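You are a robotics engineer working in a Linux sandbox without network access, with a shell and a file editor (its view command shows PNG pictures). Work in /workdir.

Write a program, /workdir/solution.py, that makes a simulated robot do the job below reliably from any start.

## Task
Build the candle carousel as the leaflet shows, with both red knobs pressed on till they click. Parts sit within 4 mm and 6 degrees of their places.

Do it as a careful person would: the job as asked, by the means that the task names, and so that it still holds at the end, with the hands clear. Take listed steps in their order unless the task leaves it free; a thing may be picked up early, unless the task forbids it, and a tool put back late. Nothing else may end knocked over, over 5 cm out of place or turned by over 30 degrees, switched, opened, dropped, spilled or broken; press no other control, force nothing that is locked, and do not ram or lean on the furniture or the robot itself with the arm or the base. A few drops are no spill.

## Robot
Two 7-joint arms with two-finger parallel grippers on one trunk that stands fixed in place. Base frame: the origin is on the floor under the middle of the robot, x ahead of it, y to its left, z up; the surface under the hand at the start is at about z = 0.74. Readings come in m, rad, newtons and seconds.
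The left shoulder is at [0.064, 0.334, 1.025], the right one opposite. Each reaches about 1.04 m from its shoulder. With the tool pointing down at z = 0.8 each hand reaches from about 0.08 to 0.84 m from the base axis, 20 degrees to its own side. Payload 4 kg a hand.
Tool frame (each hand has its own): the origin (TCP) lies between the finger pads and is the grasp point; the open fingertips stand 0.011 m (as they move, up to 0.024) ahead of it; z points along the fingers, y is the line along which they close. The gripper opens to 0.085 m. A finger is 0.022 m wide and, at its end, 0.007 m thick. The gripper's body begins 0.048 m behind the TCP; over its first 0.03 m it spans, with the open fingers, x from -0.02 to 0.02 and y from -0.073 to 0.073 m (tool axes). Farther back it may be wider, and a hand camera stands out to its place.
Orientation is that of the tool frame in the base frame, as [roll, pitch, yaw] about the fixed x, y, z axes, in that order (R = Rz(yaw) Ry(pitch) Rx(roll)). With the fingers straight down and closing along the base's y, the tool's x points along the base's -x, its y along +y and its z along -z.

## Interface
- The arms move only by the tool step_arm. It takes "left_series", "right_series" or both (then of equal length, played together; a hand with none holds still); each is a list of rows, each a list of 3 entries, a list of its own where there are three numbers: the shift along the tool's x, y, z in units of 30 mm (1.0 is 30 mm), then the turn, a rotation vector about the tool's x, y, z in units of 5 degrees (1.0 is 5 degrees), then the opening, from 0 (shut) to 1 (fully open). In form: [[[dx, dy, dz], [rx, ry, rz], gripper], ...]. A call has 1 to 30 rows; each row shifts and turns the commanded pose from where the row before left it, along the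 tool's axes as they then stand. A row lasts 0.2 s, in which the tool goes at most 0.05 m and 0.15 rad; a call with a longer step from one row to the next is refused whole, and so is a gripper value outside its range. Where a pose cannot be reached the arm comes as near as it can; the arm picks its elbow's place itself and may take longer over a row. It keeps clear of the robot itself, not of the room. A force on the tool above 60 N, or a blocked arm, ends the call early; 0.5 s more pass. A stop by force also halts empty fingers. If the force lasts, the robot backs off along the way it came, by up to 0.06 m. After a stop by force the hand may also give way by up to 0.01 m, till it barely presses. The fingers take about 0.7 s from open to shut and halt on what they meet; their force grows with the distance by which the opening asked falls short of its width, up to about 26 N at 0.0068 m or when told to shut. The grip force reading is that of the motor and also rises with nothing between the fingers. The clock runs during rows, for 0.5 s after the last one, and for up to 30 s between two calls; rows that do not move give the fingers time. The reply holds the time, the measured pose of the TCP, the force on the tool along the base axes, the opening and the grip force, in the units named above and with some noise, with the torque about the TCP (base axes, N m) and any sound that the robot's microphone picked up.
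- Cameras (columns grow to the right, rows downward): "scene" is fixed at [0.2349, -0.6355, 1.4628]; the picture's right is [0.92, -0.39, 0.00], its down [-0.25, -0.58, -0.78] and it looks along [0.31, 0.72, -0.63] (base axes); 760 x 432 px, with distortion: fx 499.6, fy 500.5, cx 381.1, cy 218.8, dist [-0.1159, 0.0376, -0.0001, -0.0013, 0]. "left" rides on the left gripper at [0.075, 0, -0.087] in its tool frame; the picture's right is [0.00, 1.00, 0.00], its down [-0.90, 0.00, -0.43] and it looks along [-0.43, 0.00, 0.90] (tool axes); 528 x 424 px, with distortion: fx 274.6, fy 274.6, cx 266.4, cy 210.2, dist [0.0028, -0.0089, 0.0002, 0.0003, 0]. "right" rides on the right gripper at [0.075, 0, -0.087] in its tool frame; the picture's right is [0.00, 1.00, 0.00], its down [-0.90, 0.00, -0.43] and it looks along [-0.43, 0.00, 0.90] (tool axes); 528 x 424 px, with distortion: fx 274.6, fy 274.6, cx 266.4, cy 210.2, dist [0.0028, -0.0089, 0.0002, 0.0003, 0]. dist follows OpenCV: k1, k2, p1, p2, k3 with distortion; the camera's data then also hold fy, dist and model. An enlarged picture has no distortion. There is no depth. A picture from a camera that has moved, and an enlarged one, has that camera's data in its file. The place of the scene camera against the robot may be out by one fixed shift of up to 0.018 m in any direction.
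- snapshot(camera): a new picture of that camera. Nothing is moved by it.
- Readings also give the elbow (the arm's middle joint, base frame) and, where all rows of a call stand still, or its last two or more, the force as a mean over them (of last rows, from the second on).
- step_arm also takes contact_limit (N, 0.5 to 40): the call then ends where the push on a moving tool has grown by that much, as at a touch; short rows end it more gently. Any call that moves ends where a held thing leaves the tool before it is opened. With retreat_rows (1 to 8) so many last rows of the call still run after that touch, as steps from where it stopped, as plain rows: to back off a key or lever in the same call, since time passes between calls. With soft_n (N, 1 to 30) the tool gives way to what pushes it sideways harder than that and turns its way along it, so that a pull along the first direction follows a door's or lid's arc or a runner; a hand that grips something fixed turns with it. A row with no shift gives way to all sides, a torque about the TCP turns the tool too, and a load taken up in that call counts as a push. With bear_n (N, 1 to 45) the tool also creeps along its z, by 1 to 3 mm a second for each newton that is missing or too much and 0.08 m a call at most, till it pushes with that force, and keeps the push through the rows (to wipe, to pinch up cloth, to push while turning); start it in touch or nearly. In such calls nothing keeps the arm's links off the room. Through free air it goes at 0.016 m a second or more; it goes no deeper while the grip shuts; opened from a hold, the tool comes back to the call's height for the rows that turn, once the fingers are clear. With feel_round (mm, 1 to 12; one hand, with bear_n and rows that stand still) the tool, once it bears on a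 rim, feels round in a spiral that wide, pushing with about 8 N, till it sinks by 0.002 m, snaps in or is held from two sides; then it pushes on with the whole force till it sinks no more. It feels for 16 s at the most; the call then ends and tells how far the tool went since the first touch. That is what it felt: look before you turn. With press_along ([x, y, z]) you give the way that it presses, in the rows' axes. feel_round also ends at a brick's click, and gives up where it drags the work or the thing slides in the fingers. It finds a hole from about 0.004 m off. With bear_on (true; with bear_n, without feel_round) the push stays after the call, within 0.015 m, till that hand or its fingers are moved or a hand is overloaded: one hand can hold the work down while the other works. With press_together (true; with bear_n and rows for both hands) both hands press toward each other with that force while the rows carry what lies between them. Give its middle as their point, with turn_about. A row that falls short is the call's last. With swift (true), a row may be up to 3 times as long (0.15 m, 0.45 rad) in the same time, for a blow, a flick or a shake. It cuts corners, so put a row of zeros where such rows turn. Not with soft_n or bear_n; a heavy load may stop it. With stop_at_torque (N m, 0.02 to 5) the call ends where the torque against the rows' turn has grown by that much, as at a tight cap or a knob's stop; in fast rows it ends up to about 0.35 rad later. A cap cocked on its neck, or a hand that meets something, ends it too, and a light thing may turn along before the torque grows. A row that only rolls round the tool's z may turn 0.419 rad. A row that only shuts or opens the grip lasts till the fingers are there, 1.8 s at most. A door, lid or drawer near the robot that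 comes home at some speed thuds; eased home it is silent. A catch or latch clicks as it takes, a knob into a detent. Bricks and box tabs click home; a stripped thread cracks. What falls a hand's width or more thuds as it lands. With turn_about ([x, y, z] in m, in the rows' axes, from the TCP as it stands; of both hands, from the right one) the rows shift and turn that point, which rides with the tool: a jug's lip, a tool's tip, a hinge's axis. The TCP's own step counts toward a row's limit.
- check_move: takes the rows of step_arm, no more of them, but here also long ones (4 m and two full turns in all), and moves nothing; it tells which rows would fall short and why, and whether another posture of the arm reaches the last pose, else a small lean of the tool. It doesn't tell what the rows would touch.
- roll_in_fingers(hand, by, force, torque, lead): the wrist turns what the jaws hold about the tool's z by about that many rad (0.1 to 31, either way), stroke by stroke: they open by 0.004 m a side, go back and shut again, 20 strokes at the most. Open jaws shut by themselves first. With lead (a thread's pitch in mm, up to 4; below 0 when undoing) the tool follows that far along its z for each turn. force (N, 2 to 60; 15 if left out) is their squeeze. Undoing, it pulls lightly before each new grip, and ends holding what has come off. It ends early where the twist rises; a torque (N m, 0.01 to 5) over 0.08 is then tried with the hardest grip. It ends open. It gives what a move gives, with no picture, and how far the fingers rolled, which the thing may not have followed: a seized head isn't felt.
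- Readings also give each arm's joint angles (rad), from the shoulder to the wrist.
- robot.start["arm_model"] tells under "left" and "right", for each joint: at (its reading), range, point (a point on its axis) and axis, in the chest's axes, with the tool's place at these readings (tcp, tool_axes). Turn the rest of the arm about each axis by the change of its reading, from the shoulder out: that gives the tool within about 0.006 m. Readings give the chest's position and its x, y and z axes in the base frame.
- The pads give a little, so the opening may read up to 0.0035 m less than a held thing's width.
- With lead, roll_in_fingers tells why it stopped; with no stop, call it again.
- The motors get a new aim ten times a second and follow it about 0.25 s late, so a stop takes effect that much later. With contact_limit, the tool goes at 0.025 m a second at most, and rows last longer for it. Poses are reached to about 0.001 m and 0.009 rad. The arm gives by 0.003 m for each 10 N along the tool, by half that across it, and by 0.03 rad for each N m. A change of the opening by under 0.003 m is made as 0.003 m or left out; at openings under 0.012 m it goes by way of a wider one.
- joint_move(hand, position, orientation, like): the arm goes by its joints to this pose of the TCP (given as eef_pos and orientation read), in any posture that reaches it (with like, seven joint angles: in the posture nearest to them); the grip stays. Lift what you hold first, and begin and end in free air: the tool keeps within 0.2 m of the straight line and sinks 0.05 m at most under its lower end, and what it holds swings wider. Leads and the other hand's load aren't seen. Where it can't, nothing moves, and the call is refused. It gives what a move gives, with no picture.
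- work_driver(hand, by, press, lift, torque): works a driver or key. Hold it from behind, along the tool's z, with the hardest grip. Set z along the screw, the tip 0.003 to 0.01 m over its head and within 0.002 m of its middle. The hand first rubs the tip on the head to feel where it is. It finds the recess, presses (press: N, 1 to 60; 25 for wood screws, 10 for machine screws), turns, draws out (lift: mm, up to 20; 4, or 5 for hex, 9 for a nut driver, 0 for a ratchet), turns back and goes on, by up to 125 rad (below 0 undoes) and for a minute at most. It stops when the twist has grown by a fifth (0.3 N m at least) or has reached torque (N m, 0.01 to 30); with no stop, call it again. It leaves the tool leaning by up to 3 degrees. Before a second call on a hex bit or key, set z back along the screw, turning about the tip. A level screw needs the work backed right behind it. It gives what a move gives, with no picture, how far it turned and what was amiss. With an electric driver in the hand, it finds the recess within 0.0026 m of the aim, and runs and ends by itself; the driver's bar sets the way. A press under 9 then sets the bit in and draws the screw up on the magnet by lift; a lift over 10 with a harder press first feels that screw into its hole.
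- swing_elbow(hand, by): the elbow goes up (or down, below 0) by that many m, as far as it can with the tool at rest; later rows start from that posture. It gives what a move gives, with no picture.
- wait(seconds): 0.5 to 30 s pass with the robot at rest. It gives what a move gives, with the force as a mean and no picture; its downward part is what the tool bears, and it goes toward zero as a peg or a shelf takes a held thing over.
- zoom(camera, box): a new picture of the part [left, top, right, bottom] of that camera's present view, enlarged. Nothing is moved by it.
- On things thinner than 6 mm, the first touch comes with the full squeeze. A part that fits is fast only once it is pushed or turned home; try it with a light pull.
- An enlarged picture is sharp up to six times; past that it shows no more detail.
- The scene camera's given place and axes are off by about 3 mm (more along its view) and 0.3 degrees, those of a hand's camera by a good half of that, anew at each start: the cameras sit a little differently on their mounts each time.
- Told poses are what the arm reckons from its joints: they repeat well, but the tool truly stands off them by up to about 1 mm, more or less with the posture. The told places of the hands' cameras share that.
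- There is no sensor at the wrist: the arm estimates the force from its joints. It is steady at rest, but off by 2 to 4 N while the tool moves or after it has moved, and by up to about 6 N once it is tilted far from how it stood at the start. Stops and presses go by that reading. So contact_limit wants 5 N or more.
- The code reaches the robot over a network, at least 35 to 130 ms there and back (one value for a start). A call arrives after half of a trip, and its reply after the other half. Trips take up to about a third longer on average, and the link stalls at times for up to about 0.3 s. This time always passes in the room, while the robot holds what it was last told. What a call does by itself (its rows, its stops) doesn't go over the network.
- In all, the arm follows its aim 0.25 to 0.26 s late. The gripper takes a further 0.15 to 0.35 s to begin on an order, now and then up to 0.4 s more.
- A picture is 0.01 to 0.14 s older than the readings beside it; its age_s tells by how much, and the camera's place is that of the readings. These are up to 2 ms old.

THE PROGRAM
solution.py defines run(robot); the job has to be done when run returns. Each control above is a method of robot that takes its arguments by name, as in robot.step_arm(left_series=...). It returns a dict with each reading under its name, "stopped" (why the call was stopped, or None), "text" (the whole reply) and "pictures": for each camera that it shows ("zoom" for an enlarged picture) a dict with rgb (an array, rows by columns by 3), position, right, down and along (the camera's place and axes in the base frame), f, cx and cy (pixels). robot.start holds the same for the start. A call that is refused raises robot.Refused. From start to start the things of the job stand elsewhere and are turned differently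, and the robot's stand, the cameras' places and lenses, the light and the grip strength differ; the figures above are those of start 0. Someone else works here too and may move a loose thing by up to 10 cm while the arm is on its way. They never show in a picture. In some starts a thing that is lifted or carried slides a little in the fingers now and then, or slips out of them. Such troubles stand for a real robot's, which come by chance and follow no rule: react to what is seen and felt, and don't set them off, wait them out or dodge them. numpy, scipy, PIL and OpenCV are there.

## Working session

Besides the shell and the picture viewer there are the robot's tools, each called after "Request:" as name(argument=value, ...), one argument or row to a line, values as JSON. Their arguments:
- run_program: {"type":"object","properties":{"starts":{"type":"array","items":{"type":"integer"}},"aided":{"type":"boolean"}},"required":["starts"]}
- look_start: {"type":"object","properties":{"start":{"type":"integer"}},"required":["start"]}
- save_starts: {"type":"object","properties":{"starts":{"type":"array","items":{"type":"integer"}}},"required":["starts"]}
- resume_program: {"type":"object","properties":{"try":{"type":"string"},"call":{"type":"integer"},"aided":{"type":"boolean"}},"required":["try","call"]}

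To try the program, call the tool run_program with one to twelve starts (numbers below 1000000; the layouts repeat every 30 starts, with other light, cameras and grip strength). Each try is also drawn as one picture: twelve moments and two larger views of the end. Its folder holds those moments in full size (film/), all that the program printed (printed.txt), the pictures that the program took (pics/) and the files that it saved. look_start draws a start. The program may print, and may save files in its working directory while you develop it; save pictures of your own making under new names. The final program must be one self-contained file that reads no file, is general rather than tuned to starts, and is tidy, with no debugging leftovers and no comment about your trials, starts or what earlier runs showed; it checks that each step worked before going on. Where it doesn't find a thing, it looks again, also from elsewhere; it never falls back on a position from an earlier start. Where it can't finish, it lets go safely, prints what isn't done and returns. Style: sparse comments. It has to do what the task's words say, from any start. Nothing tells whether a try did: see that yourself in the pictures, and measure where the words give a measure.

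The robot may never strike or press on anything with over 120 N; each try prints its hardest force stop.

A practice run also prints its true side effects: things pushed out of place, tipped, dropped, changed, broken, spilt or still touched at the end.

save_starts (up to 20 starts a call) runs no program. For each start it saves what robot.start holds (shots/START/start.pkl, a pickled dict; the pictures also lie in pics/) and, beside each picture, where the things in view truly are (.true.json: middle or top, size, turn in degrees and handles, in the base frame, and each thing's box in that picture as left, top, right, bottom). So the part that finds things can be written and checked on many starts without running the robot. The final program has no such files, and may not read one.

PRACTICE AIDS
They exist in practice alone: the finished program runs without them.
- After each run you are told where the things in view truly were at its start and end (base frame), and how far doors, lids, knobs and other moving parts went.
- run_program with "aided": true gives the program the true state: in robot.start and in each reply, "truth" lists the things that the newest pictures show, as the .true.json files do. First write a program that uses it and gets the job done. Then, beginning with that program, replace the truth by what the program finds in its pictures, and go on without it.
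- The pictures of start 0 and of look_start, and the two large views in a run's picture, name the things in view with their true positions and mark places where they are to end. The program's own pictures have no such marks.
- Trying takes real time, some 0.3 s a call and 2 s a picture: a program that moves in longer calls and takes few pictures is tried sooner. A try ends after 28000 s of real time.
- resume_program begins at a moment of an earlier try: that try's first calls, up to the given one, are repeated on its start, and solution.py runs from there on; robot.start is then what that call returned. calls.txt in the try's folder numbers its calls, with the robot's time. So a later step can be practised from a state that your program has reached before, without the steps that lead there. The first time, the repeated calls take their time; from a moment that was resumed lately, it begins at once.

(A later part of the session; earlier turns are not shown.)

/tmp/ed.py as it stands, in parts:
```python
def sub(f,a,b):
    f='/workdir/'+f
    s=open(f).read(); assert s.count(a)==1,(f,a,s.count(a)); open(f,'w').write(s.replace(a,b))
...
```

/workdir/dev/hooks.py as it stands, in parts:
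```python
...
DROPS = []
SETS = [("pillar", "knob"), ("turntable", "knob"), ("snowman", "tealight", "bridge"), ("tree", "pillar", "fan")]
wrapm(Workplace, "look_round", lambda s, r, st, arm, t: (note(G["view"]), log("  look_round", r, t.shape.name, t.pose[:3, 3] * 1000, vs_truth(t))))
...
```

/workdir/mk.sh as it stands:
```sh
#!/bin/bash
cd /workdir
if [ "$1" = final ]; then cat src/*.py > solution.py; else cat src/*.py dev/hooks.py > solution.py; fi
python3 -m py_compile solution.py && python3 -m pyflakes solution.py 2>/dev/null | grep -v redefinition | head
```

```bash
cd /workdir && cat src/i_build.py; cat dev/v2.py; cat lg.sh; cat /tmp/ed.py; (export OMP_NUM_THREADS=1; nohup python3 dev/v2.py 0 > /tmp/v2_0.txt 2>&1 & nohup python3 dev/v2.py 1 > /tmp/v2_1.txt 2>&1 &)
```

```text
# ---------------------------------------------------------------- the build

TRIES = 4
FOOT = BASE_TOP - SOCKET
FIGURES = (SNOWMAN, TREE)
# In the leaflet's order; the figures' places are on the turntable, the others on the base.
PLACES = {TURNTABLE: [(0, 0, FOOT)],
          SNOWMAN: [(0, -POCKET_Y, DISC_TOP - POCKET_DEPTH)],
          TREE: [(0, POCKET_Y, DISC_TOP - POCKET_DEPTH)],
          TEALIGHT: [(-RING_X, RING_Y, BASE_TOP), (RING_X, RING_Y, BASE_TOP)],
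          PILLAR: [(-POST_X, 0, FOOT), (POST_X, 0, FOOT)],
          BRIDGE: [(0, 0, FOOT + SHOULDER)],
          KNOB: [(-POST_X, 0, FOOT + SHOULDER + BRIDGE_TOP), (POST_X, 0, FOOT + SHOULDER + BRIDGE_TOP)],
          FAN: [(0, 0, FOOT + SPINDLE_TOP - HUB_DEPTH)]}


class Builder(Handler):
    def __init__(self, robot):
        super().__init__(robot)
        self.failures = []

    def build(self):
        """Works through the steps. After a mishap it goes on with what is left, first looking again if something was lost."""
        self.ready()
        steps, lost = [], False
        while True:
            try:
                if not steps:
                    self.first_survey()
                    steps = [step for shape in PLACES for step in self.pairs(shape)]
                elif lost:
                    self.survey()
                lost = False
                for part, place in steps:
                    self.do_step(part, place)
                return
            except Trouble as trouble:
                lost = lost or isinstance(trouble, Lost)
                self.failures.append((len(self.built), len(self.fast), str(trouble)))
                if self.failures.count(self.failures[-1]) == TRIES or len(self.failures) == 8 * TRIES:
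                    raise
                print(f"{trouble}; going at it again")

    def pairs(self, shape):
        """Pairs like parts with their places from right to left, the longer carry first."""
        places = sorted(map(frame, PLACES[shape]), key=lambda place: (self.base.pose @ place)[1, 3])
        pairs = zip(sorted(self.parts(shape), key=lambda part: part.pose[1, 3]), places)
        return sorted(pairs, key=lambda pair: -gap(pair[0].pose, self.base.pose @ pair[1])[0])

    def do_step(self, part, place):
        if part in self.loose:
            if part.pose is UNSEEN:
                raise Lost(f"the {part.shape.name} is not seen")
            places = [place @ frame(R=rot_z(a)) for a in GRIPS[part.shape].spins]
            (self.fit_figure if part.shape in FIGURES else self.fit_part)(part, places)
        if part.shape is KNOB and part not in self.fast:
            self.press_home(part)

    def choose(self, part, goals, tolls=0.0, ignore=()):
        """A single grasp that takes a part to one of the goals; where there is none, things are first rearranged."""
        def onward(thing, dearest):
            if is_down(thing):
                spot, lift = thing.middle, GRIPS[thing.shape].drop * UP
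                return plan(self.arms, thing, [shifted(standing(thing.shape, R, spot), lift) for R in attitudes(thing, True)], room)
            move = plan(self.arms, thing, goals, room, tolls=tolls, tried=self.tried)
            return move if move and move.cost < dearest else None
        name, room = part.shape.name, self.room(part, *ignore)
        if self.takeable(part, room):
            if is_down(part) and self.relay(part, True):
                raise Trouble(f"the {name} had to be righted")
            for dearest in (3, math.inf):
                move = not is_down(part) and onward(part, dearest)
                if move:
                    return move
                if self.relay(part, useful=lambda stood: onward(stood, dearest)):
                    raise Trouble(f"the {name} had to be set down anew")
        elif self.make_room(part):
            raise Trouble(f"room had to be made round the {name}")
        raise Lost(f"there is no way to take hold of the {name}")

    def seat(self, part, move, carrier, local):
        """Carries a part to its place and checks that it sits there."""
        self.carry(part, move, carrier, local, GRIPS[part.shape].entry)
        if part.shape is KNOB and move.arm.clicked:
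            self.fast.append(part)
        else:
            self.confirm(move.arm, part, SEATED)
        if part.shape is SNOWMAN:
            self.read_nose(part)
        if not self.accept(part, [carrier.pose @ local]):
            raise Trouble(f"the {part.shape.name} does not sit right")

    def accept(self, part, goals):
        """Counts a part as built if it is at one of the goals."""
        goal = min(goals, key=lambda T: gap(T, part.pose)[1])
        off, tilt = apart(part, Thing(part.shape, goal)), angle(part.pose[:3, 2], UP)
        turn = abs(heading(goal[:3, :3].T @ part.pose[:3, 0])) if part.shape in (SNOWMAN, BRIDGE, FAN) else 0.0
        if (np.array([off / MM, tilt / DEG, turn / DEG]) > ([6, 20, 1] if part.shape is KNOB else [3, 5, 3.5])).any():
            return False
        part.pose = goal
        self.loose.remove(part)
        self.built.append(part)
        self.tried = []
        return True

    def fit_part(self, part, places):
        if self.turntable in self.built:
            self.spin(0.0)
        if part.shape is KNOB and self.failures:
            part.pose = with_lean(part, self.circle(part), self.others(part)).pose
        goals = [self.base.pose @ place for place in places]
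        if not self.accept(part, goals):
            move = self.choose(part, goals)
            self.seat(part, move, self.base, places[move.goal])

    def press_home(self, knob):
        """Presses a knob onto its pin with the tips of the shut fingers."""
        room, top, options = self.room(knob), knob.at(knob.shape.edges[:, 2].max()), []
        for tilt in (0, 12, 24, -12, -24):
            for R in (pointing(azimuth, tilt * DEG) for azimuth in AZIMUTHS):
                T = frame(top - R @ [9 * MM * np.sign(tilt), 0, fingertip(0)], R)
                for arm in self.arms:
                    effort, roll = strain(arm, T)
                    if effort < math.inf:
                        way = gap(arm.commanded, T)[0] + 0.05 * abs(roll - arm.joints[6])
                        options.append((effort + room.crowding(arm, T, 0) + abs(tilt) / 20 + way, arm, T))
        arm, T = cheapest(options, "a knob is out of reach")
        arm.opening, arm.clicked = 0.0, False
        self.travel(arm, shifted(T, 0.025 * UP))
        arm.move([shifted(T, 8 * MM * UP)])
        arm.creep(T, TOUCH)
        arm.press()
        arm.glide([shifted(T, 0.04 * UP)], step=0.01)
        if not arm.clicked:
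            self.loosen(knob)
            arm.jaws(FULL_OPENING)
            self.confirm(arm, knob, SEATED)
            raise Trouble("a knob has not clicked")
        self.fast.append(knob)

    def read_pockets(self):
        turntable = self.turntable
        view = self.look_down(turntable, turntable.at(DISC_TOP) - [0.03, 0, 0], 0.33)
        others = self.others(turntable)
        found = turntable.moved(best_spin([turntable], [view], others, math.pi, 6 * DEG))
        found, _ = settle(found, [view], others, give=(1, 1, 1, 0.3, 0.3, 6))
        turntable.pose = frame(self.base.at(FOOT), rot_z(heading(found.pose[:3, 0])))

    def read_nose(self, snowman):
        view = self.look_down(snowman, snowman.at(NOSE), 0.28 if snowman in self.riders() else 0.2)
        snowman.pose = with_nose(snowman, view, self.others(snowman)).pose

    def fit_figure(self, part, places):
        """Turns the figure's pocket toward a hand, which has to lean to keep off the spindle, and sets the figure in."""
        turntable = self.turntable
        riders = [thing for thing in self.built if thing.shape in FIGURES]
        if not riders:
            self.read_pockets()
        if part.shape is SNOWMAN and not is_down(part):
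            self.read_nose(part)
        if self.accept(part, [turntable.pose @ place for place in places]):
            return
        turns = [0.0] if part in self.riders() else AZIMUTHS if len(places) == 1 else AZIMUTHS[::2]
        options = [(turn, place) for turn in turns for place in places]
        goals = [turntable.pose @ frame(R=rot_z(turn)) @ place for turn, place in options]
        move = self.choose(part, goals, np.array([0.15 * (turn != 0) for turn, _ in options]), riders)
        turn, place = options[move.goal]
        self.spin(heading(turntable.pose[:3, 0]) + turn - heading(self.base.pose[:3, 0]))
        self.seat(part, move, turntable, place)

    def spin(self, yaw):
        """Turns the turntable by its spindle till it stands at an angle to the base."""
        turntable, riders = self.turntable, self.riders()
        for _ in range(3):
            goal = self.base.pose @ frame(FOOT * UP, rot_z(yaw))
            if gap(turntable.pose, goal)[1] < 2 * DEG:
                return
            ways = [hold for hold in holds(turntable) if hold.pose[2, 2] < -0.999]
            move = plan(self.arms, turntable, [goal], self.room(turntable), ways)
            if move is None:
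                raise Trouble("the spindle is out of reach")
            arm, before = move.arm, turntable.pose
            self.grasp(arm, turntable, move.hold)
            arm.held = None
            arm.move(arm.sweep(arm.commanded, frame(arm.commanded[:3, 3], (goal @ move.hold.pose)[:3, :3])), turn=0.1)
            turntable.pose = before
            self.shift(riders, goal @ inverse(before))
            self.let_go(arm, turntable)
            if self.read_spin([arm.picture(surround(turntable.at(DISC_TOP), 0.07))]) < 0.4:
                raise Lost("the turntable is not as expected")
        raise Trouble("the turntable does not stay turned")

    def undone(self):
        parts = [thing.shape for thing in self.loose] if self.loose else KIT
        left = [f"a {shape.name} is not in place" for shape in parts if shape is not BLOCK]
        return left + ["a knob has not clicked" for thing in self.built if thing.shape is KNOB and thing not in self.fast]

    def withdraw(self):
        for arm in sorted(self.arms, key=lambda a: -gap(a.commanded, self.parking(a))[0]):
            try:
                self.park(arm)
            except Trouble:
                arm.glide([shifted(arm.commanded, 0.08 * UP)], contact_limit=15)


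def run(robot):
    builder = Builder(robot)
    try:
        builder.build()
    except (Trouble, robot.Refused) as trouble:
        print(f"Stopping: {trouble}. Not done: {'; '.join(builder.undone())}.")
    builder.withdraw()
from u1 import *
def W_of(vs):
    W=Workplace.__new__(Workplace); W.arms=[]; W.ruled_out=[]; W.read_table([v for v in vs if v.tag=='overview']); return W
if __name__=='__main__':
  runs=sorted(glob.glob('/workdir/runs/01[57]_*/keep.pkl')+glob.glob('/workdir/runs/02[12]_*/keep.pkl'))[int(sys.argv[1])::2]
  for f in runs:
    run=f.split('/')[3]; K=keep(run); vs=[view_of(k) for k in K[:8]]; del K; W=W_of(vs); out=[]; found=[]; t0=time.time()
    for sh in (BASE,)+KIT:
        t,s=W.search(sh,vs,found).laid_out()
        if t:
            mid=t.at(t.shape.edges[:,2].max()/2); x=truth_of(vs,sh,mid); e=norm(mid-x['centre'])*1000 if x else -1
            found.append(t)
        out.append('%s %.2f%s'%(sh.name[:3],s,'' if t and (e<8 or sh is TURNTABLE) else '!'))
    print(run[:3],run[9:],*out,'%.0fs'%(time.time()-t0),flush=True)
#!/bin/bash
# lg.sh RUN [from-call] [to-call]
grep -v "joints allow" runs/$1/log.txt | grep -v "| stops so far: [0-9]*$" | grep -v "survey " | sed 's/np.float64(\([0-9.]*\))/\1/g; s/| carrier truth.*//; s/  */ /g' | awk -v a=${2:-0} -v b=${3:-99999} '{n=substr($2,2)+0; if ($2 !~ /^#/ || (n>=a && n<=b)) print}' | cut -c1-${W:-210}
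def sub(f,a,b):
    f='/workdir/'+f
    s=open(f).read(); assert s.count(a)==1,(f,a,s.count(a)); open(f,'w').write(s.replace(a,b))
A='src/a_geom.py'; B='src/b_arm.py'; C='src/c_models.py'; D='src/d_vision.py'; E='src/e_find.py'; F='src/f_plan.py'; G='src/g_place.py'; HA='src/h_handle.py'; I='src/i_build.py'; H='dev/hooks.py'
```

```bash
cd /workdir && sleep 420; cat /tmp/v2_0.txt /tmp/v2_1.txt; pgrep -f v2.py
```

```text
015 30 bas 0.78 fan 0.68 blo 0.47 tur 0.60 pil 0.43 pil 0.41 bri 0.76 tea 0.79 tea 0.73 sno 0.50 tre 0.63 kno 0.81 kno 0.79 32s
015 32 bas 0.66 fan 0.62 blo 0.56 tur 0.71 pil 0.45 pil 0.33 bri 0.81 tea 0.74 tea 0.75 sno 0.53 tre 0.65 kno 0.83 kno 0.76 34s
015 36 bas 0.73 fan 0.68 blo 0.52 tur 0.58 pil 0.35 pil 0.30 bri 0.76 tea 0.67 tea 0.75 sno 0.45 tre 0.51 kno 0.73 kno 0.56 44s
015 43 bas 0.76 fan 0.69 blo 0.56 tur 0.64 pil 0.39 pil 0.31 bri 0.75 tea 0.74 tea 0.72 sno 0.51 tre 0.66 kno 0.78 kno 0.79 34s
017 34 bas 0.78 fan 0.69 blo 0.70 tur 0.74 pil 0.51 pil 0.43 bri 0.80 tea 0.72 tea 0.79 sno 0.56 tre 0.62 kno 0.73 kno 0.76 26s
017 37 bas 0.76 fan 0.66 blo 0.67 tur 0.72 pil 0.39 pil 0.38 bri 0.80 tea 0.72 tea 0.81 sno 0.48 tre 0.69 kno 0.82 kno 0.84 29s
017 40 bas 0.75 fan 0.69 blo 0.42 tur 0.63 pil 0.48 pil 0.35 bri 0.73 tea 0.80 tea 0.67 sno 0.47 tre 0.71 kno 0.82 kno 0.82 31s
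021 45 bas 0.78 fan 0.67 blo 0.45 tur 0.63 pil 0.44 pil 0.39 bri 0.77 tea 0.81 tea 0.70 sno 0.54 tre 0.63 kno 0.86 kno 0.62 31s
021 47 bas 0.75 fan 0.68 blo 0.51 tur 0.71 pil 0.45 pil 0.34 bri 0.76 tea 0.69 tea 0.59 sno 0.54 tre 0.68 kno 0.75 kno 0.64 31s
021 49 bas 0.75 fan 0.71 blo 0.63 tur 0.73 pil 0.38 pil 0.37 bri 0.79 tea 0.75 tea 0.73 sno 0.51 tre 0.69 kno 0.71 kno 0.71 31s
022 47 bas 0.76 fan 0.70 blo 0.49 tur 0.69 pil 0.39 pil 0.29 bri 0.75 tea 0.68 tea 0.58 sno 0.57 tre 0.69 kno 0.77 kno 0.61 33s
015 31 bas 0.79 fan 0.70 blo 0.61 tur 0.74 pil 0.42 pil 0.41 bri 0.79 tea 0.74 tea 0.69 sno 0.49 tre 0.67 kno 0.78 kno 0.67 33s
015 33 bas 0.77 fan 0.67 blo 0.43 tur 0.47 pil 0.45 pil 0.35 bri 0.81 tea 0.72 tea 0.85 sno 0.46 tre 0.65 kno 0.70 kno 0.82 33s
015 38 bas 0.76 fan 0.67 blo 0.58 tur 0.74 pil 0.45 pil 0.41 bri 0.80 tea 0.81 tea 0.75 sno 0.52 tre 0.58 kno 0.87 kno 0.67 32s
015 44 bas 0.76 fan 0.71 blo 0.54 tur 0.73 pil 0.44 pil 0.37 bri 0.81 tea 0.74 tea 0.67 sno 0.49 tre 0.71 kno 0.89 kno 0.94 38s
017 35 bas 0.78 fan 0.69 blo 0.66 tur 0.73 pil 0.39 pil 0.38 bri 0.74 tea 0.72 tea 0.68 sno 0.51 tre 0.58 kno 0.76 kno 0.84 30s
017 39 bas 0.79 fan 0.70 blo 0.48 tur 0.65 pil 0.40 pil 0.34 bri 0.75 tea 0.77 tea 0.61 sno 0.54 tre 0.68 kno 0.80 kno 0.56 31s
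017 41 bas 0.56 fan 0.65 blo 0.37 tur 0.41 pil 0.36 pil 0.26 bri 0.68 tea 0.64 tea 0.54 sno 0.41 tre 0.43 kno 0.73 kno 0.55 63s
021 46 bas 0.77 fan 0.60 blo 0.56 tur 0.75 pil 0.47 pil 0.38 bri 0.73 tea 0.74 tea 0.76 sno 0.53 tre 0.70 kno 0.63 kno 0.70 31s
021 48 bas 0.77 fan 0.68 blo 0.48 tur 0.48 pil 0.38 pil 0.29 bri 0.76 tea 0.69 tea 0.71 sno 0.49 tre 0.58 kno 0.68 kno 0.73 30s
022 45 bas 0.77 fan 0.66 blo 0.44 tur 0.62 pil 0.45 pil 0.39 bri 0.78 tea 0.82 tea 0.68 sno 0.54 tre 0.63 kno 0.83 kno 0.62 31s
022 60 bas 0.78 fan 0.71 blo 0.43 tur 0.59 pil 0.39 pil 0.36 bri 0.76 tea 0.72 tea 0.78 sno 0.48 tre 0.65 kno 0.76 kno 0.76 39s
```

```bash
cd /workdir && PYTHONPATH=/tmp python3 - <<'E'
from ed import *
sub(H,'SETS = [("pillar", "knob"), ("turntable", "knob"), ("snowman", "tealight", "bridge"), ("tree", "pillar", "fan")]','ALL = [("pillar", "knob"), ("turntable", "knob"), ("snowman", "tealight", "bridge"), ("tree", "pillar", "fan")]\nSETS = []')
E
./mk.sh; cp -r src /tmp/src_v20
```

```text
(no output)
```

Request:
run_program(
  starts=[74,71,65,67,69],
  aided=true,
)

```text
start 74: the program ran to its end; ended at 1040 s after 553 calls; force stops 0; side effects: none; picture: runs/024_start74/film.png
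truly, at the start (base frame, m): carousel base middle [0.594, 0.009, 0.753], turned -86.0 degrees; carousel turntable middle [0.564, -0.231, 0.827], turned -145.0 degrees; turned fir tree middle [0.724, -0.388, 0.771], turned 156.0 degrees; turned snowman middle [0.393, -0.254, 0.769], turned -46.0 degrees; carousel pillar middle [0.656, -0.341, 0.825], turned -88.0 degrees; carousel pillar middle [0.657, -0.401, 0.825], turned -88.0 degrees; carousel bridge middle [0.474, 0.204, 0.745], turned 145.0 degrees; carousel fan middle [0.655, 0.285, 0.765], turned -90.0 degrees; carousel tealight middle [0.423, 0.061, 0.748], turned 51.0 degrees; carousel tealight middle [0.468, -0.229, 0.748], turned 130.0 degrees; ball knob middle [0.595, -0.476, 0.751], turned 10.0 degrees; ball knob middle [0.545, -0.432, 0.751], turned 59.0 degrees; spindle block middle [0.655, -0.311, 0.751], turned -88.0 degrees; box leaflet middle [0.861, -0.23, 0.873], turned 90.0 degrees; carousel leaflet middle [0.873, 0.245, 0.873], turned -85.0 degrees
truly, at the end (base frame, m): carousel base middle [0.594, 0.009, 0.753], turned -86.0 degrees; carousel turntable middle [0.595, 0.009, 0.84], turned -84.0 degrees; turned fir tree middle [0.625, 0.012, 0.8], turned 109.0 degrees; turned snowman middle [0.564, 0.006, 0.798], turned -84.0 degrees; carousel pillar middle [0.589, 0.084, 0.823], turned -54.0 degrees; carousel pillar middle [0.6, -0.066, 0.823], turned -55.0 degrees; carousel bridge middle [0.594, 0.009, 0.885], turned 94.0 degrees; carousel fan middle [0.595, 0.009, 0.939], turned -130.0 degrees; carousel tealight middle [0.529, 0.057, 0.768], turned 40.0 degrees; carousel tealight middle [0.536, -0.047, 0.768], turned 149.0 degrees; ball knob middle [0.6, -0.066, 0.901], turned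 49.0 degrees; spindle block middle [0.634, -0.277, 0.751], turned -89.0 degrees
truly, parts that move: brown pizza box right lid wing turns from 90 (shut) to 0 (open) degrees: 0 at the start, 0 to 0 on the way, 0 at the end; brown pizza box right back ear turns from 90 (shut) to 0 (open) degrees: 0 at the start, 0 to 0 on the way, 0 at the end
room had to be made round the tree; going at it again
the tree had to be set down anew; going at it again
the tree has slipped out of the fingers; going at it again
the tree had to be righted; going at it again
the fan is not where it was expected; going at it again

start 71: the program ran to its end; ended at 702 s after 394 calls; force stops 0; side effects: none; picture: runs/024_start71/film.png
truly, at the start (base frame, m): carousel base middle [0.637, 0.038, 0.753], turned -91.0 degrees; carousel turntable middle [0.677, -0.178, 0.842], turned -65.0 degrees; turned fir tree middle [0.466, -0.278, 0.771], turned 103.0 degrees; turned snowman middle [0.491, -0.071, 0.769], turned -35.0 degrees; carousel pillar middle [0.67, -0.267, 0.825], turned -95.0 degrees; carousel pillar middle [0.664, -0.327, 0.825], turned -95.0 degrees; carousel bridge middle [0.498, 0.28, 0.745], turned -113.0 degrees; carousel fan middle [0.662, 0.272, 0.765], turned -79.0 degrees; carousel tealight middle [0.484, -0.218, 0.748], turned -96.0 degrees; carousel tealight middle [0.543, -0.312, 0.748], turned -153.0 degrees; ball knob middle [0.649, -0.429, 0.751], turned -164.0 degrees; ball knob middle [0.555, -0.197, 0.751], turned -144.0 degrees; spindle block middle [0.672, -0.237, 0.751], turned -95.0 degrees; carousel leaflet middle [0.879, 0.28, 0.873], turned -90.0 degrees
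truly, at the end (base frame, m): carousel base middle [0.637, 0.038, 0.753], turned -91.0 degrees; carousel turntable middle [0.638, 0.038, 0.84], turned 89.0 degrees; turned snowman middle [0.607, 0.038, 0.798], turned -91.0 degrees; carousel pillar middle [0.639, 0.113, 0.823], turned -63.0 degrees; carousel pillar middle [0.635, -0.036, 0.823], turned -65.0 degrees; carousel bridge middle [0.637, 0.038, 0.885], turned -91.0 degrees; carousel fan middle [0.637, 0.038, 0.939], turned -91.0 degrees; carousel tealight middle [0.577, 0.091, 0.768], turned -96.0 degrees; carousel tealight middle [0.574, -0.012, 0.768], turned -124.0 degrees; ball knob middle [0.635, -0.036, 0.901], turned -122.0 degrees; ball knob middle [0.639, 0.113, 0.901], turned -118.0 degrees; spindle block middle [0.672, -0.238, 0.751], turned -95.0 degrees
truly, parts that move: brown pizza box right lid wing turns from 90 (shut) to 0 (open) degrees: 0 at the start, 0 to 0 on the way, 0 at the end; brown pizza box right back ear turns from 90 (shut) to 0 (open) degrees: 0 at the start, 0 to 0 on the way, 0 at the end
the knob is not where it was expected; going at it again

start 65: the program ran to its end; ended at 692 s after 378 calls; force stops 0; side effects: none; picture: runs/024_start65/film.png
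truly, at the start (base frame, m): carousel base middle [0.607, -0.064, 0.753], turned 86.0 degrees; carousel turntable middle [0.596, -0.26, 0.827], turned 161.0 degrees; turned fir tree middle [0.606, -0.355, 0.771], turned -177.0 degrees; turned snowman middle [0.443, -0.148, 0.769], turned -44.0 degrees; carousel pillar middle [0.702, -0.377, 0.825], turned -91.0 degrees; carousel pillar middle [0.701, -0.437, 0.825], turned -91.0 degrees; carousel bridge middle [0.465, 0.228, 0.745], turned 117.0 degrees; carousel fan middle [0.65, 0.279, 0.765], turned -121.0 degrees; carousel tealight middle [0.657, 0.119, 0.748], turned -83.0 degrees; carousel tealight middle [0.452, -0.233, 0.748], turned 41.0 degrees; ball knob middle [0.674, -0.515, 0.751], turned 160.0 degrees; ball knob middle [0.511, -0.398, 0.751], turned -176.0 degrees; spindle block middle [0.702, -0.347, 0.751], turned -91.0 degrees; box leaflet middle [0.861, -0.28, 0.873], turned 90.0 degrees
truly, at the end (base frame, m): carousel base middle [0.607, -0.064, 0.753], turned 86.0 degrees; carousel turntable middle [0.607, -0.064, 0.84], turned -93.0 degrees; turned fir tree middle [0.576, -0.062, 0.8], turned 119.0 degrees; turned snowman middle [0.637, -0.065, 0.798], turned 86.0 degrees; carousel pillar middle [0.612, 0.01, 0.823], turned -65.0 degrees; carousel bridge middle [0.607, -0.064, 0.885], turned 86.0 degrees; carousel fan middle [0.607, -0.064, 0.939], turned -139.0 degrees; carousel tealight middle [0.672, -0.016, 0.768], turned -103.0 degrees; carousel tealight middle [0.666, -0.119, 0.768], turned 52.0 degrees; ball knob middle [0.602, -0.139, 0.901], turned -159.0 degrees; ball knob middle [0.612, 0.01, 0.901], turned -136.0 degrees; spindle block middle [0.702, -0.347, 0.751], turned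 -91.0 degrees
truly, parts that move: brown pizza box right back ear turns from 90 (shut) to 0 (open) degrees: 0 at the start, 0 to 0 on the way, 0 at the end; brown pizza box right side turns from 90 (shut) to 0 (open) degrees: 0 at the start, 0 to 0 on the way, 0 at the end; brown pizza box right lid wing turns from 90 (shut) to 0 (open) degrees: 0 at the start, 0 to 0 on the way, 0 at the end

start 67: the program ran to its end; ended at 744 s after 410 calls; force stops 0; side effects: none; picture: runs/024_start67/film.png
truly, at the start (base frame, m): carousel base middle [0.614, -0.021, 0.753], turned -4.0 degrees; carousel turntable middle [0.648, -0.519, 0.832], turned 127.0 degrees; turned fir tree middle [0.67, -0.186, 0.771], turned 73.0 degrees; turned snowman middle [0.593, -0.2, 0.769], turned 96.0 degrees; carousel pillar middle [0.66, -0.365, 0.825], turned -90.0 degrees; carousel pillar middle [0.66, -0.425, 0.825], turned -90.0 degrees; carousel bridge middle [0.449, 0.208, 0.745], turned -112.0 degrees; carousel fan middle [0.631, 0.249, 0.765], turned -27.0 degrees; carousel tealight middle [0.42, -0.032, 0.748], turned -162.0 degrees; carousel tealight middle [0.467, -0.2, 0.748], turned 85.0 degrees; ball knob middle [0.513, -0.396, 0.751], turned 96.0 degrees; ball knob middle [0.575, -0.365, 0.751], turned -107.0 degrees; spindle block middle [0.66, -0.335, 0.751], turned -90.0 degrees; box leaflet middle [0.861, -0.28, 0.873], turned 90.0 degrees; carousel leaflet middle [0.879, 0.209, 0.873], turned -89.0 degrees
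truly, at the end (base frame, m): carousel base middle [0.613, -0.021, 0.753], turned -4.0 degrees; carousel turntable middle [0.614, -0.021, 0.84], turned -5.0 degrees; turned fir tree middle [0.616, 0.01, 0.8], turned -51.0 degrees; turned snowman middle [0.611, -0.051, 0.798], turned -4.0 degrees; carousel pillar middle [0.538, -0.016, 0.823], turned -49.0 degrees; carousel bridge middle [0.613, -0.021, 0.885], turned 176.0 degrees; carousel fan middle [0.614, -0.021, 0.939], turned -48.0 degrees; carousel tealight middle [0.557, -0.079, 0.768], turned -152.0 degrees; carousel tealight middle [0.662, -0.087, 0.768], turned 96.0 degrees; ball knob middle [0.539, -0.016, 0.901], turned -65.0 degrees; spindle block middle [0.66, -0.335, 0.751], turned -90.0 degrees
truly, parts that move: brown pizza box right lid wing turns from 90 (shut) to 0 (open) degrees: 0 at the start, 0 to 0 on the way, 0 at the end; brown pizza box right back ear turns from 90 (shut) to 0 (open) degrees: 0 at the start, 0 to 0 on the way, 0 at the end; brown pizza box right side turns from 90 (shut) to 0 (open) degrees: 0 at the start, 0 to 0 on the way, 0 at the end
the tealight does not sit right; going at it again

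start 69: the program ran to its end; ended at 709 s after 396 calls; force stops 0; side effects: none; picture: runs/024_start69/film.png
truly, at the start (base frame, m): carousel base middle [0.629, -0.034, 0.753], turned -86.0 degrees; carousel turntable middle [0.585, -0.224, 0.827], turned 80.0 degrees; turned fir tree middle [0.456, -0.081, 0.771], turned 129.0 degrees; turned snowman middle [0.501, -0.265, 0.769], turned 51.0 degrees; carousel pillar middle [0.665, -0.358, 0.825], turned -86.0 degrees; carousel pillar middle [0.67, -0.417, 0.825], turned -86.0 degrees; carousel bridge middle [0.478, 0.308, 0.745], turned 81.0 degrees; carousel fan middle [0.651, 0.26, 0.765], turned -107.0 degrees; carousel tealight middle [0.44, 0.079, 0.748], turned -34.0 degrees; carousel tealight middle [0.536, -0.431, 0.748], turned 162.0 degrees; ball knob middle [0.452, -0.151, 0.751], turned -151.0 degrees; ball knob middle [0.537, -0.489, 0.751], turned -59.0 degrees; spindle block middle [0.663, -0.328, 0.751], turned -86.0 degrees; carousel leaflet middle [0.877, 0.198, 0.873], turned -90.0 degrees; box leaflet middle [0.861, -0.28, 0.873], turned 90.0 degrees
truly, at the end (base frame, m): carousel base middle [0.629, -0.034, 0.753], turned -86.0 degrees; carousel turntable middle [0.629, -0.034, 0.84], turned 93.0 degrees; turned fir tree middle [0.659, -0.032, 0.8], turned -64.0 degrees; turned snowman middle [0.599, -0.035, 0.798], turned -88.0 degrees; carousel pillar middle [0.624, 0.041, 0.823], turned -52.0 degrees; carousel pillar middle [0.634, -0.109, 0.823], turned -49.0 degrees; carousel bridge middle [0.629, -0.034, 0.885], turned 94.0 degrees; carousel fan middle [0.629, -0.034, 0.939], turned -131.0 degrees; carousel tealight middle [0.564, 0.013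, 0.768], turned -45.0 degrees; carousel tealight middle [0.571, -0.089, 0.768], turned -148.0 degrees; ball knob middle [0.624, 0.041, 0.901], turned -132.0 degrees; ball knob middle [0.634, -0.109, 0.901], turned -10.0 degrees; spindle block middle [0.663, -0.328, 0.751], turned -86.0 degrees
the knob is not where it was expected; going at it again
```

View /workdir/runs/024_start74/film.png

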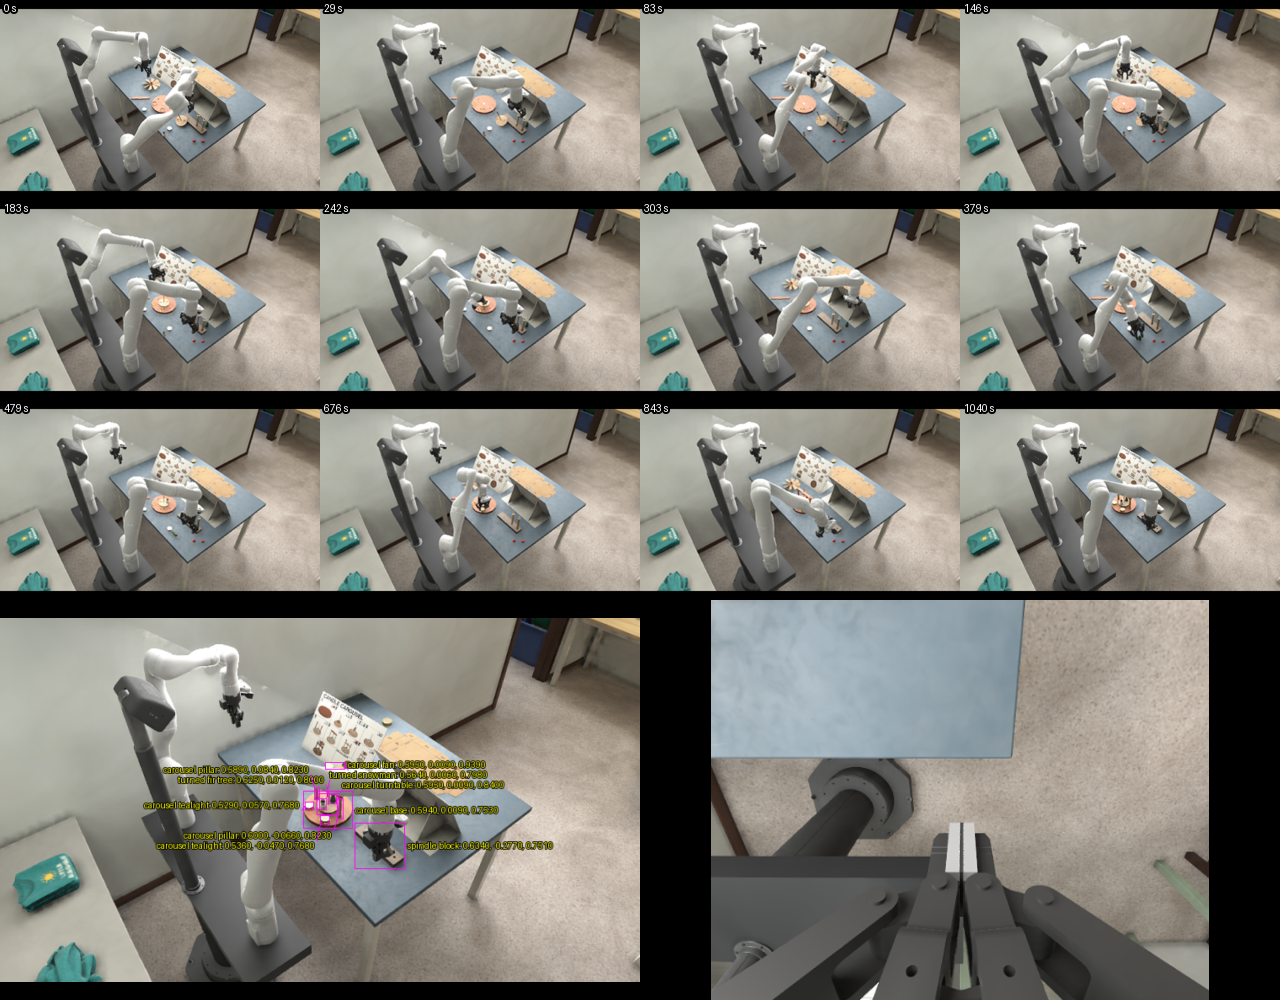

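```bash
cd /workdir; for s in 74 71 65 67 69; do echo == $s; ./lg.sh 024_start$s | grep -E "END|SURVEY|locate|LEAN|RELAY|PRINT|SLIDE|built check" ; done | cut -c1-200
```

```text
== 74
 114.5 #53 SURVEY changed: [] views 18
 287.1 #134 SLIDE True
 287.1 #134 PRINT room had to be made round the tree; going at it again
 329.8 #157 RELAY tree True
 329.8 #157 PRINT the tree had to be set down anew; going at it again
 382.0 #181 PRINT the tree has slipped out of the fingers; going at it again
 427.2 #213 locate tealight 13 sure 0.69 (array([424.9, 61.7, 753. ]), 'truth d[ 2.2 0.8 -3. ] tilt 2.2/0 yaw -168/51')
 463.4 #225 locate tealight 17 sure 0.62 (array([425.8, 61.1, 756. ]), 'truth d[2.8 0.1 0. ] tilt 0.0/0 yaw 0/51')
 463.4 #225 locate tealight 13 sure 0.56 (array([ 470.7, -229.3, 756. ]), 'truth d[ 2.7 -0.3 0. ] tilt 0.0/0 yaw 0/130')
 498.5 #237 locate tealight 17 sure 0.70 (array([ 470.5, -229.1, 756. ]), 'truth d[ 2.5 -0.1 -0. ] tilt 0.0/0 yaw 0/130')
 498.5 #237 locate tree 13 sure 0.57 (array([ 470.4, -294.8, 752. ]), 'truth d[ 2.1 0. -0.5] tilt 100.0/99 yaw -9/179')
 531.8 #249 locate tree 17 sure 0.64 (array([ 470.7, -294.8, 752.6]), 'truth d[2.3 0.1 0.3] tilt 98.6/99 yaw 15/179')
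 531.8 #249 built check turntable 0.82 [ 0. -0.2 -0.1]
 531.8 #249 built check snowman 0.73 [ 0.1 -0.4 0.4]
 531.8 #249 SURVEY changed: [] views 63
 573.7 #269 RELAY tree True
 573.7 #269 PRINT the tree had to be righted; going at it again
 849.5 #435 LEAN truth d[ 2.7 -0.5 -0.3] tilt 0.0/0 yaw 0/59
 941.4 #490 LEAN truth d[ 2.1 -0.3 -0.6] tilt 0.0/0 yaw 0/10
1004.6 #531 PRINT the fan is not where it was expected; going at it again
1040.2 #553 END cpu 174 rss 500
== 71
 96.1 #53 SURVEY changed: [] views 18
 578.0 #320 PRINT the knob is not where it was expected; going at it again
 612.3 #338 LEAN truth d[-1.8 1.8 0. ] tilt 0.0/0 yaw 0/-149
 701.9 #394 END cpu 73 rss 353
== 65
 96.6 #52 SURVEY changed: [] views 18
 692.1 #378 END cpu 72 rss 364
== 67
 98.6 #52 SURVEY changed: [] views 18
 328.2 #165 PRINT the tealight does not sit right; going at it again
 543.0 #298 LEAN truth d[-0.1 0.7 -0.3] tilt 0.0/0 yaw 0/96
 631.7 #350 LEAN truth d[-0. 0.2 -0.3] tilt 0.0/0 yaw -0/-107
 744.3 #410 END cpu 78 rss 353
== 69
 96.2 #54 SURVEY changed: [] views 18
 518.7 #277 PRINT the knob is not where it was expected; going at it again
 543.0 #290 LEAN truth d[-1.4 -0.5 -0.5] tilt 0.0/0 yaw 0/-58
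 612.9 #337 LEAN truth d[-1. -0.5 -0.7] tilt 0.0/0 yaw 0/-151
 709.2 #396 END cpu 76 rss 362
```

```bash
cd /workdir && PYTHONPATH=/tmp python3 - <<'E'
from ed import *
sub(H,'SETS = []','SETS = ALL')
E
./mk.sh
```

```text
(no output)
```

Request:
run_program(
  starts=[45,47,48,49],
  aided=true,
)

```text
start 45: the program ran to its end; ended at 1569 s after 811 calls; force stops 0; side effects: none; picture: runs/025_start45/film.png
truly, at the start (base frame, m): carousel base middle [0.598, 0.174, 0.753], turned -88.0 degrees; carousel turntable middle [0.621, -0.07, 0.828], turned 72.0 degrees; turned fir tree middle [0.624, -0.326, 0.771], turned 141.0 degrees; turned snowman middle [0.501, -0.342, 0.769], turned -52.0 degrees; carousel pillar middle [0.696, -0.162, 0.825], turned -90.0 degrees; carousel pillar middle [0.695, -0.222, 0.825], turned -90.0 degrees; carousel bridge middle [0.49, 0.512, 0.745], turned 89.0 degrees; carousel fan middle [0.648, 0.448, 0.765], turned -74.0 degrees; carousel tealight middle [0.44, 0.335, 0.748], turned -132.0 degrees; carousel tealight middle [0.482, 0.011, 0.748], turned -10.0 degrees; ball knob middle [0.446, 0.148, 0.751], turned -23.0 degrees; ball knob middle [0.544, -0.075, 0.751], turned 163.0 degrees; spindle block middle [0.696, -0.132, 0.751], turned -90.0 degrees; box leaflet middle [0.861, -0.08, 0.873], turned 90.0 degrees; carousel leaflet middle [0.888, 0.371, 0.873], turned -90.0 degrees
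truly, at the end (base frame, m): carousel base middle [0.606, 0.146, 0.753], turned -84.0 degrees; carousel turntable middle [0.606, 0.146, 0.84], turned -84.0 degrees; turned fir tree middle [0.636, 0.149, 0.8], turned -3.0 degrees; turned snowman middle [0.576, 0.143, 0.798], turned -83.0 degrees; carousel pillar middle [0.598, 0.22, 0.823], turned -110.0 degrees; carousel pillar middle [0.614, 0.048, 0.77], turned -8.0 degrees; carousel bridge middle [0.49, 0.512, 0.745], turned 89.0 degrees; carousel fan middle [0.644, 0.446, 0.765], turned -71.0 degrees; carousel tealight middle [0.539, 0.191, 0.768], turned -141.0 degrees; carousel tealight middle [0.55, 0.088, 0.768], turned -4.0 degrees; ball knob middle [0.446, 0.148, 0.751], turned -23.0 degrees; ball knob middle [0.544, -0.075, 0.751], turned 163.0 degrees
the tree has slipped out of the fingers; going at it again
the tree had to be set down anew; going at it again
the tree had to be righted; going at it again
the pillar has slipped out of the fingers; going at it again
the pillar has slipped out of the fingers; going at it again
the snowman had to be righted; going at it again
the snowman had to be righted; going at it again
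the pillar does not go into its place; going at it again
the pillar does not go into its place; going at it again
something is in the way of the fingers at the pillar; going at it again
the pillar does not go into its place; going at it again
Stopping: the pillar does not go into its place. Not done: a fan is not in place; a pillar is not in place; a bridge is not in place; a knob is not in place; a knob is not in place.

start 47: the program ran to its end; ended at 1397 s after 759 calls; force stops 0; side effects: none; picture: runs/025_start47/film.png
truly, at the start (base frame, m): carousel base middle [0.636, 0.07, 0.753], turned -87.0 degrees; carousel turntable middle [0.562, -0.133, 0.827], turned -156.0 degrees; turned fir tree middle [0.444, 0.144, 0.771], turned 76.0 degrees; turned snowman middle [0.49, -0.287, 0.769], turned 166.0 degrees; carousel pillar middle [0.653, -0.255, 0.825], turned -90.0 degrees; carousel pillar middle [0.652, -0.315, 0.825], turned -90.0 degrees; carousel bridge middle [0.468, 0.293, 0.745], turned -77.0 degrees; carousel fan middle [0.642, 0.307, 0.765], turned 166.0 degrees; carousel tealight middle [0.465, 0.047, 0.748], turned 88.0 degrees; carousel tealight middle [0.575, -0.263, 0.748], turned -64.0 degrees; ball knob middle [0.463, -0.036, 0.751], turned -174.0 degrees; ball knob middle [0.675, -0.4, 0.751], turned -149.0 degrees; spindle block middle [0.653, -0.225, 0.751], turned -90.0 degrees
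truly, at the end (base frame, m): carousel base middle [0.636, 0.07, 0.753], turned -87.0 degrees; carousel turntable middle [0.636, 0.07, 0.84], turned -87.0 degrees; turned fir tree middle [0.666, 0.072, 0.8], turned 169.0 degrees; turned snowman middle [0.606, 0.068, 0.798], turned -86.0 degrees; carousel pillar middle [0.633, 0.145, 0.823], turned 29.0 degrees; carousel pillar middle [0.64, -0.005, 0.823], turned -59.0 degrees; carousel bridge middle [0.636, 0.07, 0.885], turned -87.0 degrees; carousel fan middle [0.642, 0.308, 0.765], turned 163.0 degrees; carousel tealight middle [0.572, 0.118, 0.768], turned 90.0 degrees; carousel tealight middle [0.577, 0.015, 0.768], turned -31.0 degrees; ball knob middle [0.463, -0.036, 0.751], turned -174.0 degrees; ball knob middle [0.664, -0.097, 0.751], turned -9.0 degrees; spindle block middle [0.653, -0.225, 0.751], turned -90.0 degrees
truly, parts that move: brown pizza box right back ear turns from 90 (shut) to 0 (open) degrees: 0 at the start, 0 to 0 on the way, 0 at the end; brown pizza box right side turns from 90 (shut) to 0 (open) degrees: 0 at the start, 0 to 0 on the way, 0 at the end; brown pizza box right lid wing turns from 90 (shut) to 0 (open) degrees: 0 at the start, 0 to 0 on the way, 0 at the end
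the pillar has slipped out of the fingers; going at it again
the pillar has slipped out of the fingers; going at it again
the knob has slipped out of the fingers; going at it again
the knob does not go into its place; going at it again
the knob is not where it was expected; going at it again
the knob is not where it was expected; going at it again
the knob does not go into its place; going at it again
the knob does not go into its place; going at it again
Stopping: the knob does not go into its place. Not done: a fan is not in place; a knob is not in place; a knob is not in place.

start 48: the program ran to its end; ended at 503 s after 263 calls; force stops 0; side effects: none; picture: runs/025_start48/film.png
truly, at the start (base frame, m): carousel base middle [0.622, 0.022, 0.753], turned -87.0 degrees; carousel turntable middle [0.654, -0.223, 0.842], turned -63.0 degrees; turned fir tree middle [0.544, -0.376, 0.771], turned 98.0 degrees; turned snowman middle [0.438, -0.28, 0.769], turned -108.0 degrees; carousel pillar middle [0.65, -0.313, 0.825], turned -93.0 degrees; carousel pillar middle [0.647, -0.373, 0.825], turned -93.0 degrees; carousel bridge middle [0.5, 0.333, 0.745], turned -86.0 degrees; carousel fan middle [0.641, 0.245, 0.765], turned 180.0 degrees; carousel tealight middle [0.458, -0.015, 0.748], turned 32.0 degrees; carousel tealight middle [0.513, -0.252, 0.748], turned 158.0 degrees; ball knob middle [0.473, -0.07, 0.751], turned 173.0 degrees; ball knob middle [0.458, -0.421, 0.751], turned -121.0 degrees; carousel leaflet middle [0.884, 0.229, 0.873], turned -92.0 degrees; spindle block middle [0.651, -0.283, 0.751], turned -93.0 degrees
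truly, at the end (base frame, m): carousel base middle [0.622, 0.022, 0.753], turned -87.0 degrees; carousel turntable middle [0.622, 0.022, 0.84], turned 152.0 degrees; turned fir tree middle [0.544, -0.376, 0.771], turned 98.0 degrees; turned snowman middle [0.637, 0.049, 0.798], turned 152.0 degrees; carousel pillar middle [0.65, -0.313, 0.825], turned -93.0 degrees; carousel pillar middle [0.647, -0.373, 0.825], turned -93.0 degrees; carousel bridge middle [0.5, 0.333, 0.745], turned -86.0 degrees; carousel fan middle [0.641, 0.245, 0.765], turned 180.0 degrees; carousel tealight middle [0.458, -0.015, 0.748], turned 32.0 degrees; carousel tealight middle [0.513, -0.252, 0.748], turned 158.0 degrees; ball knob middle [0.473, -0.07, 0.751], turned 173.0 degrees; ball knob middle [0.458, -0.421, 0.751], turned -121.0 degrees; spindle block middle [0.651, -0.283, 0.751], turned -93.0 degrees
truly, parts that move: brown pizza box right side turns from 90 (shut) to 0 (open) degrees: 0 at the start, 0 to 0 on the way, 0 at the end
the snowman has slipped out of the fingers; going at it again
the snowman had to be righted; going at it again
the snowman's nose is not seen; going at it again
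the snowman's nose is not seen; going at it again
the snowman's nose is not seen; going at it again
Stopping: the snowman's nose is not seen. Not done: a fan is not in place; a pillar is not in place; a pillar is not in place; a bridge is not in place; a tealight is not in place; a tealight is not in place; a snowman is not in place; a tree is not in place; a knob is not in place; a knob is not in place.

start 49: the program ran to its end; ended at 1493 s after 726 calls; force stops 0; side effects: none; picture: runs/025_start49/film.png
truly, at the start (base frame, m): carousel base middle [0.62, 0.045, 0.753], turned -84.0 degrees; carousel turntable middle [0.663, -0.42, 0.832], turned -113.0 degrees; turned fir tree middle [0.46, -0.435, 0.771], turned -38.0 degrees; turned snowman middle [0.722, -0.19, 0.769], turned -1.0 degrees; carousel pillar middle [0.66, -0.265, 0.825], turned -90.0 degrees; carousel pillar middle [0.66, -0.325, 0.825], turned -90.0 degrees; carousel bridge middle [0.457, 0.272, 0.745], turned 58.0 degrees; carousel fan middle [0.652, 0.407, 0.765], turned 156.0 degrees; carousel tealight middle [0.591, 0.248, 0.748], turned -64.0 degrees; carousel tealight middle [0.436, 0.101, 0.748], turned 139.0 degrees; ball knob middle [0.506, -0.188, 0.751], turned 13.0 degrees; ball knob middle [0.577, -0.154, 0.751], turned 126.0 degrees; spindle block middle [0.66, -0.235, 0.751], turned -90.0 degrees; carousel leaflet middle [0.887, 0.268, 0.873], turned -90.0 degrees
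truly, at the end (base frame, m): carousel base middle [0.621, 0.046, 0.753], turned -84.0 degrees; carousel turntable middle [0.621, 0.046, 0.84], turned 95.0 degrees; turned fir tree middle [0.651, 0.049, 0.8], turned 86.0 degrees; turned snowman middle [0.622, 0.026, 0.787], turned -123.0 degrees; carousel pillar middle [0.613, 0.12, 0.823], turned -54.0 degrees; carousel pillar middle [0.628, -0.029, 0.823], turned -71.0 degrees; carousel bridge middle [0.478, 0.178, 0.745], turned 29.0 degrees; carousel fan middle [0.652, 0.407, 0.765], turned 156.0 degrees; carousel tealight middle [0.554, 0.091, 0.768], turned 152.0 degrees; carousel tealight middle [0.565, -0.011, 0.768], turned 161.0 degrees; ball knob middle [0.506, -0.188, 0.751], turned 13.0 degrees; ball knob middle [0.577, -0.154, 0.751], turned 126.0 degrees; spindle block middle [0.66, -0.235, 0.751], turned -90.0 degrees
truly, parts that move: brown pizza box right lid wing turns from 90 (shut) to 0 (open) degrees: 0 at the start, 0 to 0 on the way, 0 at the end; brown pizza box right back ear turns from 90 (shut) to 0 (open) degrees: 0 at the start, 0 to 0 on the way, 0 at the end
the snowman had to be set down anew; going at it again
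the snowman has slipped out of the fingers; going at it again
the snowman had to be righted; going at it again
the tealight has slipped out of the fingers; going at it again
the tealight has slipped out of the fingers; going at it again
the tealight had to be righted; going at it again
the bridge has slipped out of the fingers; going at it again
there is no way to take hold of the snowman; going at it again
there is no way to take hold of the snowman; going at it again
there is no way to take hold of the snowman; going at it again
Stopping: there is no way to take hold of the snowman. Not done: a fan is not in place; a bridge is not in place; a knob is not in place; a knob is not in place; a snowman is not in place.
```

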